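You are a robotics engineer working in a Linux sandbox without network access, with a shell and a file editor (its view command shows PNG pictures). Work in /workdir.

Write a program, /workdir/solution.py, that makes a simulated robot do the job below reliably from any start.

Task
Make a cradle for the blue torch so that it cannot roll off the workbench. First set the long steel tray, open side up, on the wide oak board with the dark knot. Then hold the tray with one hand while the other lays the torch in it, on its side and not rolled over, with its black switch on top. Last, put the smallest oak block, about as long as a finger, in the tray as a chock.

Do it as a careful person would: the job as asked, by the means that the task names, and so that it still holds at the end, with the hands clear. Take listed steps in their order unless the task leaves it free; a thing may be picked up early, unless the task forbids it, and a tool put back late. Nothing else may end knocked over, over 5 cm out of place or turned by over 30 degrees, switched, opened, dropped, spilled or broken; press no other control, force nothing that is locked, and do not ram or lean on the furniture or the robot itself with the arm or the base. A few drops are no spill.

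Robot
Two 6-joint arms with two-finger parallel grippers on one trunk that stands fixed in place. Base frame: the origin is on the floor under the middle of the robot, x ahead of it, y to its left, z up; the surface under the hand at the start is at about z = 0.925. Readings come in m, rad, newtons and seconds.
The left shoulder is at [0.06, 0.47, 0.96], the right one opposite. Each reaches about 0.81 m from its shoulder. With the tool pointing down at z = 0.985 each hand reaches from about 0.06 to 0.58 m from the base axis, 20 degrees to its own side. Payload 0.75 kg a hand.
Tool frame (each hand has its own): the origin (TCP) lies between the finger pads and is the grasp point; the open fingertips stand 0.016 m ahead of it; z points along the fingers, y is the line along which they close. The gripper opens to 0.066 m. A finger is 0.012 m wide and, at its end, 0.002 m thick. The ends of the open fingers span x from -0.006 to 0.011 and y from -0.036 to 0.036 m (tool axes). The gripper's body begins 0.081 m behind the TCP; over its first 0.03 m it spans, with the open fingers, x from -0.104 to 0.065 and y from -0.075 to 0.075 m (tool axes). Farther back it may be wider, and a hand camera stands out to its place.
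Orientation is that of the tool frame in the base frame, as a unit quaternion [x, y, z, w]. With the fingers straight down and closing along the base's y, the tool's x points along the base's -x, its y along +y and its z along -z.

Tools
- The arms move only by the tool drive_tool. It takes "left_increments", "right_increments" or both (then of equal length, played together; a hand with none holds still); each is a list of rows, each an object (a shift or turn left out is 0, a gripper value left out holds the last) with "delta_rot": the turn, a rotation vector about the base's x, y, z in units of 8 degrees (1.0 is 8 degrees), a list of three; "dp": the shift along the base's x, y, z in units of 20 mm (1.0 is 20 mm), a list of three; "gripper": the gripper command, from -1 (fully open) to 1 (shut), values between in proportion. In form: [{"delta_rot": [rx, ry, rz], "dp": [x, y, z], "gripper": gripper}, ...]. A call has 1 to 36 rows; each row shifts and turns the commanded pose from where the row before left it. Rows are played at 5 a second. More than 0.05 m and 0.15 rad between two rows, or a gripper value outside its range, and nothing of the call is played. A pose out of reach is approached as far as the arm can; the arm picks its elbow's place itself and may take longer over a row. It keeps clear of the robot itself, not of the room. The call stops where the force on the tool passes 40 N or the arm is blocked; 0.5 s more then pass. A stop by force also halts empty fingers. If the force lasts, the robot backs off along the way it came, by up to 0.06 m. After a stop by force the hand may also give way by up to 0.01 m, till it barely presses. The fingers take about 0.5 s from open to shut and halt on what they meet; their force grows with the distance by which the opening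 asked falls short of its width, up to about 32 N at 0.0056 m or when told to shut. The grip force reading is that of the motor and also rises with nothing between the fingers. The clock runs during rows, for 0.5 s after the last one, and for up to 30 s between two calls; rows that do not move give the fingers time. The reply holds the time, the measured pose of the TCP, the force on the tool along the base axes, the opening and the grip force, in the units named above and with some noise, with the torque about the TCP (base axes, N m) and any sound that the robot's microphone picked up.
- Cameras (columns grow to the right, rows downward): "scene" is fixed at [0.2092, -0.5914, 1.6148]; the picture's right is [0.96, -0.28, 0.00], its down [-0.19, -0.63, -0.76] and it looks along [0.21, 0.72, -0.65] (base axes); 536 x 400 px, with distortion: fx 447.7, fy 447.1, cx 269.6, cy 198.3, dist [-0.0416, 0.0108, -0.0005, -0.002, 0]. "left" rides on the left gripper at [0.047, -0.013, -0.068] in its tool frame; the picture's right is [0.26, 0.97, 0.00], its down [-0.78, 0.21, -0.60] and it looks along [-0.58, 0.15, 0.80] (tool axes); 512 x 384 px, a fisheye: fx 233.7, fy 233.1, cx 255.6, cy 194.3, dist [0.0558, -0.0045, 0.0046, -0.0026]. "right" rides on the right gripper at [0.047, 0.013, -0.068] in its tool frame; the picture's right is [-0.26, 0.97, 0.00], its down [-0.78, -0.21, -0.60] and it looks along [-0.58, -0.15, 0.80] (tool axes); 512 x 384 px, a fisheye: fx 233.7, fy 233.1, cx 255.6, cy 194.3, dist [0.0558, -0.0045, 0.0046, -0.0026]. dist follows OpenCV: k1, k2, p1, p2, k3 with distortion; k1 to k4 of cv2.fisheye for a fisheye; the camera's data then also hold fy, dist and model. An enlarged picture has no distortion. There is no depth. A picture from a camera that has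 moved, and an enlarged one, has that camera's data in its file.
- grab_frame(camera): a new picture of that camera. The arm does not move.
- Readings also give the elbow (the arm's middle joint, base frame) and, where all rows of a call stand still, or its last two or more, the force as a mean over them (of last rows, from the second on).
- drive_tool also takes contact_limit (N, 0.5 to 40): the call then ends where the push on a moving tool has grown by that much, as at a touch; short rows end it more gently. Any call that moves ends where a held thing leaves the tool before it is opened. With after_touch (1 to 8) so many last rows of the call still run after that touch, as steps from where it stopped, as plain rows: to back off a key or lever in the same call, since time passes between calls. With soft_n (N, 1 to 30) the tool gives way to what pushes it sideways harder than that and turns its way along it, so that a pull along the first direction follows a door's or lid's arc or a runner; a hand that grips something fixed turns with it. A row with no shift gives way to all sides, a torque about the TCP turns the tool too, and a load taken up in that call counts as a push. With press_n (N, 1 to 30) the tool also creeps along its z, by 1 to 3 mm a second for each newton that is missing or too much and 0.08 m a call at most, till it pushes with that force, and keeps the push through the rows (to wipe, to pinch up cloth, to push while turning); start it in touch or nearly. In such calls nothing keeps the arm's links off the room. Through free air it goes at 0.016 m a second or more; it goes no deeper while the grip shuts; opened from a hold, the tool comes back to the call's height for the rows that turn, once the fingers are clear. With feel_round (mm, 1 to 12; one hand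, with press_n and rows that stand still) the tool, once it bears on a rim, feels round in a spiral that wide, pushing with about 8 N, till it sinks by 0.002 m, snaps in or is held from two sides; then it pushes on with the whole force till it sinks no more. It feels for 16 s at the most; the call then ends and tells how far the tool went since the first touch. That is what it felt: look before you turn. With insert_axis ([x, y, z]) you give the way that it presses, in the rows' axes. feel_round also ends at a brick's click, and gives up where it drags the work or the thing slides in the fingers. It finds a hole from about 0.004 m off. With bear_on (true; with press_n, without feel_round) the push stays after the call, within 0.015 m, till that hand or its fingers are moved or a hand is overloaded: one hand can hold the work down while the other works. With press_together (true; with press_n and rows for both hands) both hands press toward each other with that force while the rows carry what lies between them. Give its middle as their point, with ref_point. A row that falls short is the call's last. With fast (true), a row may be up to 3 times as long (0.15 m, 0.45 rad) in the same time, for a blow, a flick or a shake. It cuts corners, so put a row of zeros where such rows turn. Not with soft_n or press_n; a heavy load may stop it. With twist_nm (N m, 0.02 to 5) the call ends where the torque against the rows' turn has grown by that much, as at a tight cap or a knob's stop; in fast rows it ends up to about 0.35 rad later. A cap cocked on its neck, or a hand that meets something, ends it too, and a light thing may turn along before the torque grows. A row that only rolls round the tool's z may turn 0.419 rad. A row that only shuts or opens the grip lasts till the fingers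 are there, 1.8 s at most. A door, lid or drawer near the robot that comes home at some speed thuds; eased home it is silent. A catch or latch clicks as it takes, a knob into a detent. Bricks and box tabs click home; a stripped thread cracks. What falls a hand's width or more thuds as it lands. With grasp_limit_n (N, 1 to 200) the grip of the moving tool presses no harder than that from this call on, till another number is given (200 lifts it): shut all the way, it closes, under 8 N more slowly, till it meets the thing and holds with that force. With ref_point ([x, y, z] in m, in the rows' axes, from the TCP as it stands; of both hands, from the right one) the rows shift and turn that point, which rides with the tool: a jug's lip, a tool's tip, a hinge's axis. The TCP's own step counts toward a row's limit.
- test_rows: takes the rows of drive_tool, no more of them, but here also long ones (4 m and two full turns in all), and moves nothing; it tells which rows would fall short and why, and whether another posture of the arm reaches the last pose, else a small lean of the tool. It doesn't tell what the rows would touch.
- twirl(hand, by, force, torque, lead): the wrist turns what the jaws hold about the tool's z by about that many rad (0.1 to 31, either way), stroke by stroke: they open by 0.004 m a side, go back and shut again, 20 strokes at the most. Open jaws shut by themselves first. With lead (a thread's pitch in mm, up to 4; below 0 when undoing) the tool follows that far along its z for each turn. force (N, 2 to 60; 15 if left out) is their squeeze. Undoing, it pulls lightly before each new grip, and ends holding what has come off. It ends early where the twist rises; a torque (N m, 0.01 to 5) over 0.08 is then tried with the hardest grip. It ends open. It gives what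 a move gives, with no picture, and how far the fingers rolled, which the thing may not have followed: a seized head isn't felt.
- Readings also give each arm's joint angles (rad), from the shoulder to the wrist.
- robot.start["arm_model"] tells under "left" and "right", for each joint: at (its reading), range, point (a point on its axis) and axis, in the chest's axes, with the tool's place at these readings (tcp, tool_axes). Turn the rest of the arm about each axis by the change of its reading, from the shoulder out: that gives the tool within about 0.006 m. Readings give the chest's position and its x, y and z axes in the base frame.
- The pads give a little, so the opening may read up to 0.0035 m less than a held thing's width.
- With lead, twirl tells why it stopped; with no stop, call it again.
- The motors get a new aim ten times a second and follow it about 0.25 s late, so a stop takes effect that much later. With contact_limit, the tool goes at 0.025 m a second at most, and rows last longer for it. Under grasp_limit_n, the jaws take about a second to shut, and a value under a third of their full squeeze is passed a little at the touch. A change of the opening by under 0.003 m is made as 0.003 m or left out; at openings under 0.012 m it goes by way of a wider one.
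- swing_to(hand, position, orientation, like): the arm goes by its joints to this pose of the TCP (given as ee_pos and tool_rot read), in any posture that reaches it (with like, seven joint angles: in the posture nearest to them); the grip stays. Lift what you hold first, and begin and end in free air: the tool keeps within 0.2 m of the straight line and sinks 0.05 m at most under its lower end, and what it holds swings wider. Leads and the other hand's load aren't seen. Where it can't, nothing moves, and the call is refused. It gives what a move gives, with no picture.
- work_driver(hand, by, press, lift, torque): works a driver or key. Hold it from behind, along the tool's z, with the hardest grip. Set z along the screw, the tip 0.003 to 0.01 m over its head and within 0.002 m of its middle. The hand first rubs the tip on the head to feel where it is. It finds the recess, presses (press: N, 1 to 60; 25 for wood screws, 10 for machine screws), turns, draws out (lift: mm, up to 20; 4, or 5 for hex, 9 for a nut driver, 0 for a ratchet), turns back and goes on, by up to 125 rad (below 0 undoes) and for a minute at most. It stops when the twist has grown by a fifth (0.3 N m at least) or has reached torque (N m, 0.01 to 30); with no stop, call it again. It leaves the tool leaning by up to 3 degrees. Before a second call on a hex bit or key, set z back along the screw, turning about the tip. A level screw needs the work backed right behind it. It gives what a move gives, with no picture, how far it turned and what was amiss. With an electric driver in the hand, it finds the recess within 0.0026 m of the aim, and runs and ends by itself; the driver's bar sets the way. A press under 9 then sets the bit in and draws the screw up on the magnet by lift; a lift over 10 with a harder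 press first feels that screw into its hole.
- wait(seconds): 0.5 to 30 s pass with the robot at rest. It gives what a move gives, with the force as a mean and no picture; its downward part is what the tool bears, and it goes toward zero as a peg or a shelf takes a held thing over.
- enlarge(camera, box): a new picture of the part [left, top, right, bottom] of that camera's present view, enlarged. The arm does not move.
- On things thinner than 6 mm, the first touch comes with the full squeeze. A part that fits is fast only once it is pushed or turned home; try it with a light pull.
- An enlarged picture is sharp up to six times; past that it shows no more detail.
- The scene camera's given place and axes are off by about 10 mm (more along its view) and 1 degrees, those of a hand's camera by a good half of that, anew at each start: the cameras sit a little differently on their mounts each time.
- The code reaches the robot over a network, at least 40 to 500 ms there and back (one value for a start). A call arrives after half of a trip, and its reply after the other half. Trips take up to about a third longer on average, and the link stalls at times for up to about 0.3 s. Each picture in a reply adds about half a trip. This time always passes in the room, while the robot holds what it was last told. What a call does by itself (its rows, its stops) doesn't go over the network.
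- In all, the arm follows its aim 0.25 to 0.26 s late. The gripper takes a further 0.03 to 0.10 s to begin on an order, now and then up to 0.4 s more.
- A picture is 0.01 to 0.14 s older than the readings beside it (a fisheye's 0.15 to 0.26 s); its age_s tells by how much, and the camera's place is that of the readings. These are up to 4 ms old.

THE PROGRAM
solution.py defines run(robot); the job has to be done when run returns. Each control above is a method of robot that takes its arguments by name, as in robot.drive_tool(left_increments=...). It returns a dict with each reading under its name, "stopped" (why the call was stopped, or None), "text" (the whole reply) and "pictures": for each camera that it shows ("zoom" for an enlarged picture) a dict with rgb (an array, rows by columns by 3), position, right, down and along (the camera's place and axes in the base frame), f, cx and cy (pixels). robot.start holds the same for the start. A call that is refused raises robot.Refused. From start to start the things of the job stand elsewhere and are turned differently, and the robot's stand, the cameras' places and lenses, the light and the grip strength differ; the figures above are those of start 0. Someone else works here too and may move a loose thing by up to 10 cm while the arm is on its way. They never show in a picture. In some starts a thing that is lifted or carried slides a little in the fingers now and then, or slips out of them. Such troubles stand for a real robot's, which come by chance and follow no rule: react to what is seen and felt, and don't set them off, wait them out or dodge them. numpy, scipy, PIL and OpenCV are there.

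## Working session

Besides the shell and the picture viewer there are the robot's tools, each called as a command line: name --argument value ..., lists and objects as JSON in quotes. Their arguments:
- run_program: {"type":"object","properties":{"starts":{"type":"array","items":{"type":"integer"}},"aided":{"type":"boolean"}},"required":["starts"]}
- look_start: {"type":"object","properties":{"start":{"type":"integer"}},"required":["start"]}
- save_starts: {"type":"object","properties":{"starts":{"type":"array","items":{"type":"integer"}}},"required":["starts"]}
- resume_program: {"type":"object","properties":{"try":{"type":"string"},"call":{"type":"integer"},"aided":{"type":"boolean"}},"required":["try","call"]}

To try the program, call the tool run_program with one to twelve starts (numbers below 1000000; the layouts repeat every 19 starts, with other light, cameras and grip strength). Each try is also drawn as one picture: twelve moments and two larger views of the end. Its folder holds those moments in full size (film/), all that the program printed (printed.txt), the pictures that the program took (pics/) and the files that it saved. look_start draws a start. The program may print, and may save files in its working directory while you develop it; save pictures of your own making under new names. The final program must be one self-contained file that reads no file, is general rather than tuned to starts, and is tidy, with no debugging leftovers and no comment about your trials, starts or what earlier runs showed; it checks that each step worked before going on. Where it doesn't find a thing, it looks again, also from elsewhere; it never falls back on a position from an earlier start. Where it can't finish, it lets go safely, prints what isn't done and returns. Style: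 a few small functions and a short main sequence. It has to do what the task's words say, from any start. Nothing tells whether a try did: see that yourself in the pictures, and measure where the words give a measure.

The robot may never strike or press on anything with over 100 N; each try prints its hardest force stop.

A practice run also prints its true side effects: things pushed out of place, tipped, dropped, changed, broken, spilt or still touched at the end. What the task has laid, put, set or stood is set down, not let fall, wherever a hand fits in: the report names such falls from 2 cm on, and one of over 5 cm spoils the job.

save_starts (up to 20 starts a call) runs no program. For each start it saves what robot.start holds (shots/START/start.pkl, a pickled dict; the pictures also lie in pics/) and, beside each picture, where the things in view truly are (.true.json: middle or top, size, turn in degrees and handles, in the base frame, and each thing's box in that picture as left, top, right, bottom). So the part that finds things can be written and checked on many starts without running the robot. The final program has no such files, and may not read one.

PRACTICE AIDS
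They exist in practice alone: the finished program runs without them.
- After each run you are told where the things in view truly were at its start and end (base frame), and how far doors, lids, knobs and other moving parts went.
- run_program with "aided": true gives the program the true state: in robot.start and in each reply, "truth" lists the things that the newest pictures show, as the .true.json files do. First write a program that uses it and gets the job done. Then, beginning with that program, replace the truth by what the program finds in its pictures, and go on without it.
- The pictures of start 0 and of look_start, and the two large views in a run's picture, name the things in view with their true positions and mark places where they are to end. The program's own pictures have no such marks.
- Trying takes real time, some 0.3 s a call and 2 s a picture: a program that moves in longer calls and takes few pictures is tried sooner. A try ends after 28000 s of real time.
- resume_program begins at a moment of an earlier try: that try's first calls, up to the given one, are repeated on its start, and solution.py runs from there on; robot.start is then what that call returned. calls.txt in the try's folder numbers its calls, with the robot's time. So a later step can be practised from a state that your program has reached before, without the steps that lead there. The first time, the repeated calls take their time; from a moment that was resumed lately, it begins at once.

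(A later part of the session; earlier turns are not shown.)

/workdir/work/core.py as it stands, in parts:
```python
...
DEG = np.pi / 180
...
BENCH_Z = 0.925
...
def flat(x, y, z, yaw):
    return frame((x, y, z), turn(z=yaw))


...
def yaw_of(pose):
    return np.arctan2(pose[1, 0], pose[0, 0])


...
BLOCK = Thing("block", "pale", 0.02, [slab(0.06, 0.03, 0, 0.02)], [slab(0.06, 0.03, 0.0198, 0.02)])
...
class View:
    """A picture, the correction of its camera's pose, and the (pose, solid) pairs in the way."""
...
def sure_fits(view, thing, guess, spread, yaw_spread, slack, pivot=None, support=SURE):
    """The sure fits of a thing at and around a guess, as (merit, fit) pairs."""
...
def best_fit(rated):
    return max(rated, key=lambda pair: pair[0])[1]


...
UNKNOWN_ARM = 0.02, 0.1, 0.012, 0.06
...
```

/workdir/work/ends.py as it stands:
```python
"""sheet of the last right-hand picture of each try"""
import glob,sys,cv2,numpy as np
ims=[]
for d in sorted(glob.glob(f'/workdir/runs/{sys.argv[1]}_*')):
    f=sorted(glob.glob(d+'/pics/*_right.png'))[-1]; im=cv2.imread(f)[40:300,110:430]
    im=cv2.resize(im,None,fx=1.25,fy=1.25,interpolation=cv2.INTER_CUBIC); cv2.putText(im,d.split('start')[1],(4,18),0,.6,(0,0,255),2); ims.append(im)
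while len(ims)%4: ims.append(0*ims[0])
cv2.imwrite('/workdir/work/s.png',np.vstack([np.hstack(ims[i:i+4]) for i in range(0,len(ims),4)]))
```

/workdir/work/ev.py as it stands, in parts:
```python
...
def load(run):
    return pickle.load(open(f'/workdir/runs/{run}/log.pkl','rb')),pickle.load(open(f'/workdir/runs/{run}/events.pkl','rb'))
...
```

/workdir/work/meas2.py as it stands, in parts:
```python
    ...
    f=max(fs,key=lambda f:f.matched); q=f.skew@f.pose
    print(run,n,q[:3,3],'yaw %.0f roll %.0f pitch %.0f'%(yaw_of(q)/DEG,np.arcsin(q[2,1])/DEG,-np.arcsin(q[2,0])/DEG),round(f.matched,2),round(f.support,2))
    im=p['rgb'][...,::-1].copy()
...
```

View /workdir/work/s1.png

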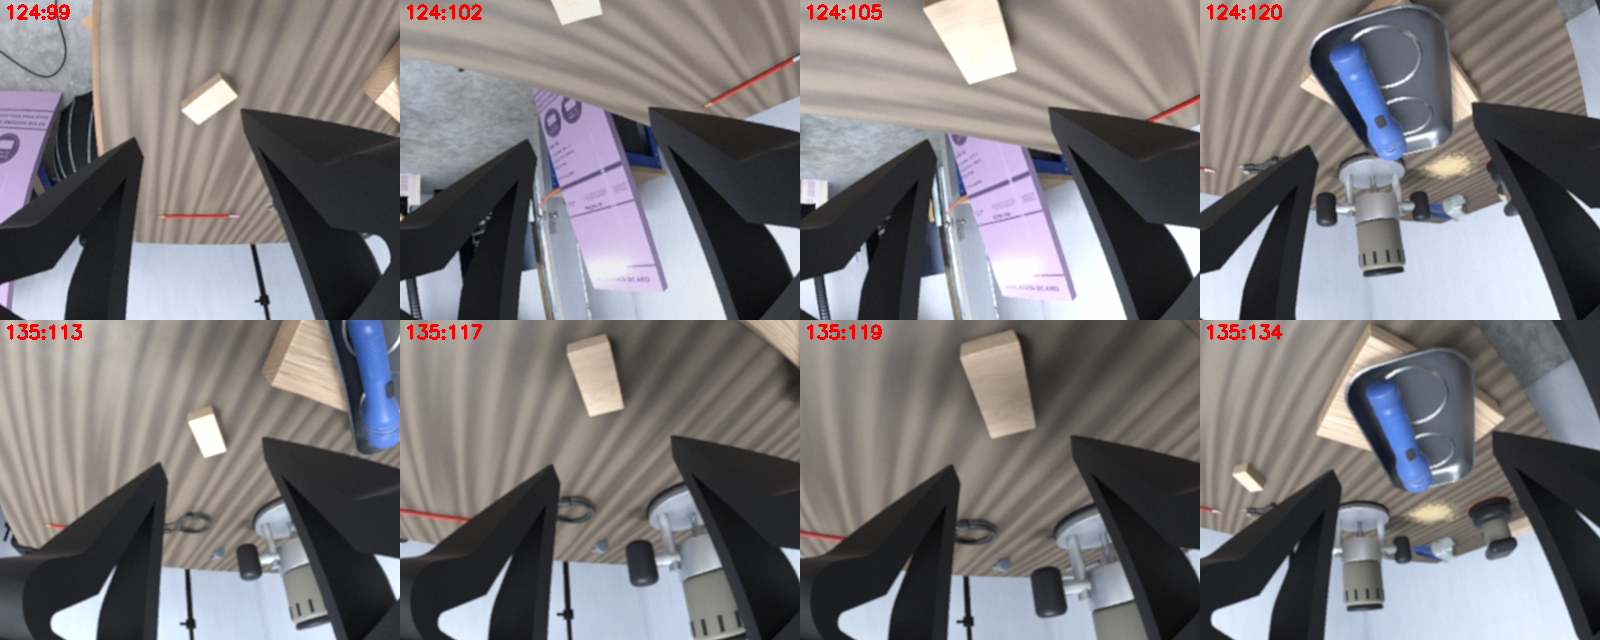

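```bash
cd /workdir/work && cat > meas3.py <<'EOF'
import json
from core import *
np.set_printoptions(precision=3,suppress=True)
def pic(f):
    d=json.load(open(f+'.json')); d['rgb']=cv2.imread(f+'.png')[...,::-1].copy(); return d
ims=[]
for s,ns,b in (('124',(99,123),(.593,-.268)),('135',(113,137),(.584,-.166))):
    for n in ns:
        p=pic(f'/workdir/runs/042_start{s}/pics/{n:03d}_right'); v=View(p)
        r=sure_fits(v,BLOCK,flat(*b,BENCH_Z,0),.15,np.pi/2,UNKNOWN_ARM,v.eye)
        f=best_fit(r); q=f.skew@f.pose
        print(s,n,'eye',v.eye,'block',q[:3,3],'yaw %.0f'%(yaw_of(q)/DEG),round(f.matched,2))
        im=p['rgb'][20:340,56:456,::-1].copy(); cv2.putText(im,f'{s}:{n}',(4,18),0,.6,(0,0,255),2); ims.append(im)
cv2.imwrite('s1.png',np.hstack(ims))
EOF
python3 meas3.py
```

```text
124 99 eye [ 0.447 -0.319  1.17 ] block [ 0.594 -0.287  0.923] yaw -43 0.82
124 123 eye [ 0.442 -0.314  1.175] block [ 0.539 -0.253  0.922] yaw -42 0.89
135 113 eye [ 0.421 -0.241  1.171] block [ 0.574 -0.155  0.934] yaw 36 0.92
135 137 eye [ 0.434 -0.24   1.17 ] block [ 0.668 -0.186  0.928] yaw 41 0.76
```

View /workdir/work/s1.png

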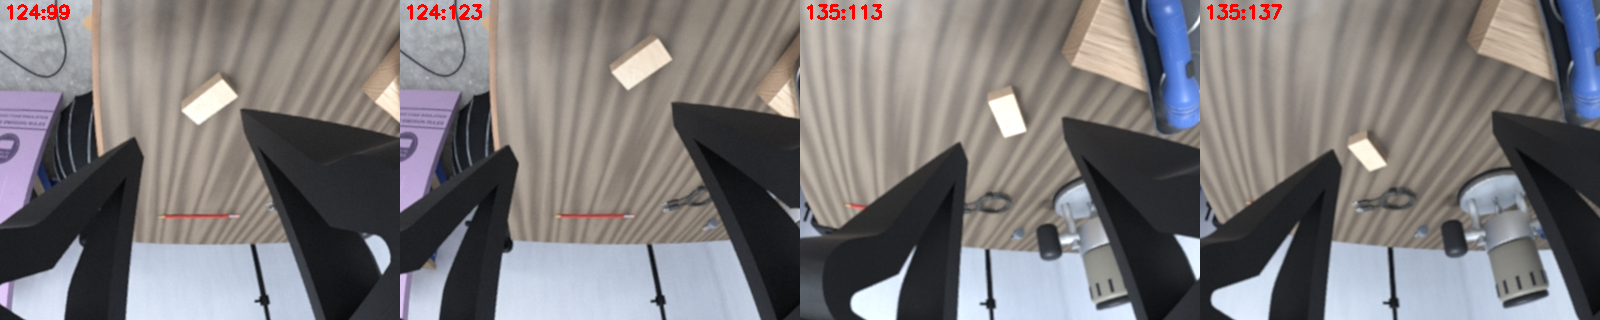

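```bash
cd /workdir && python3 work/ends.py 041 && cmp solution.py work/final_041.py && echo "solution.py is the version that was run" && grep -nE "open\(|imwrite|imread|pickle|truth|np\.(save|load)" solution.py; grep -n "print(" solution.py
```

```text
solution.py is the version that was run
1113:        print(f"Trying again: {trouble}.")
1133:        print(f"Giving up: {trouble}.")
1137:        print(f"Not done: {lack}.")
```

View /workdir/work/s.png

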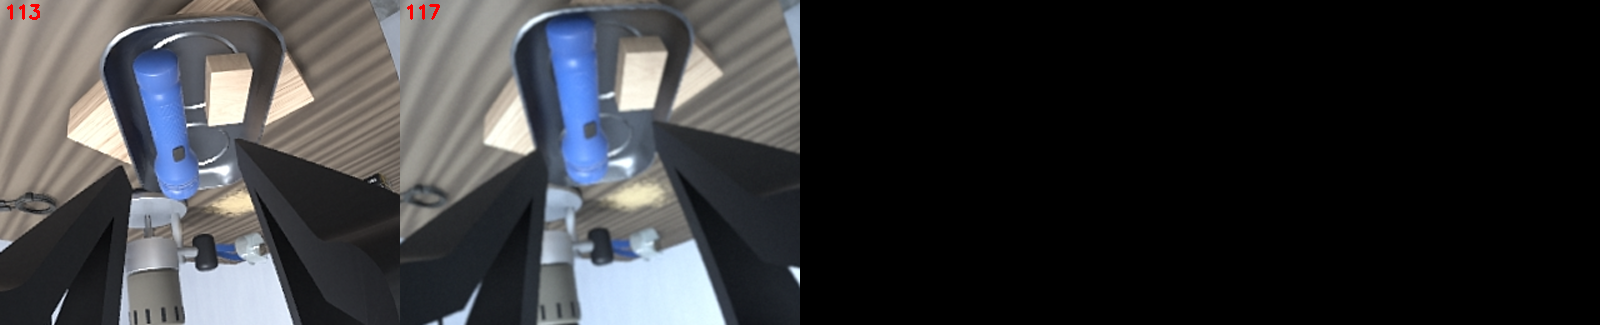

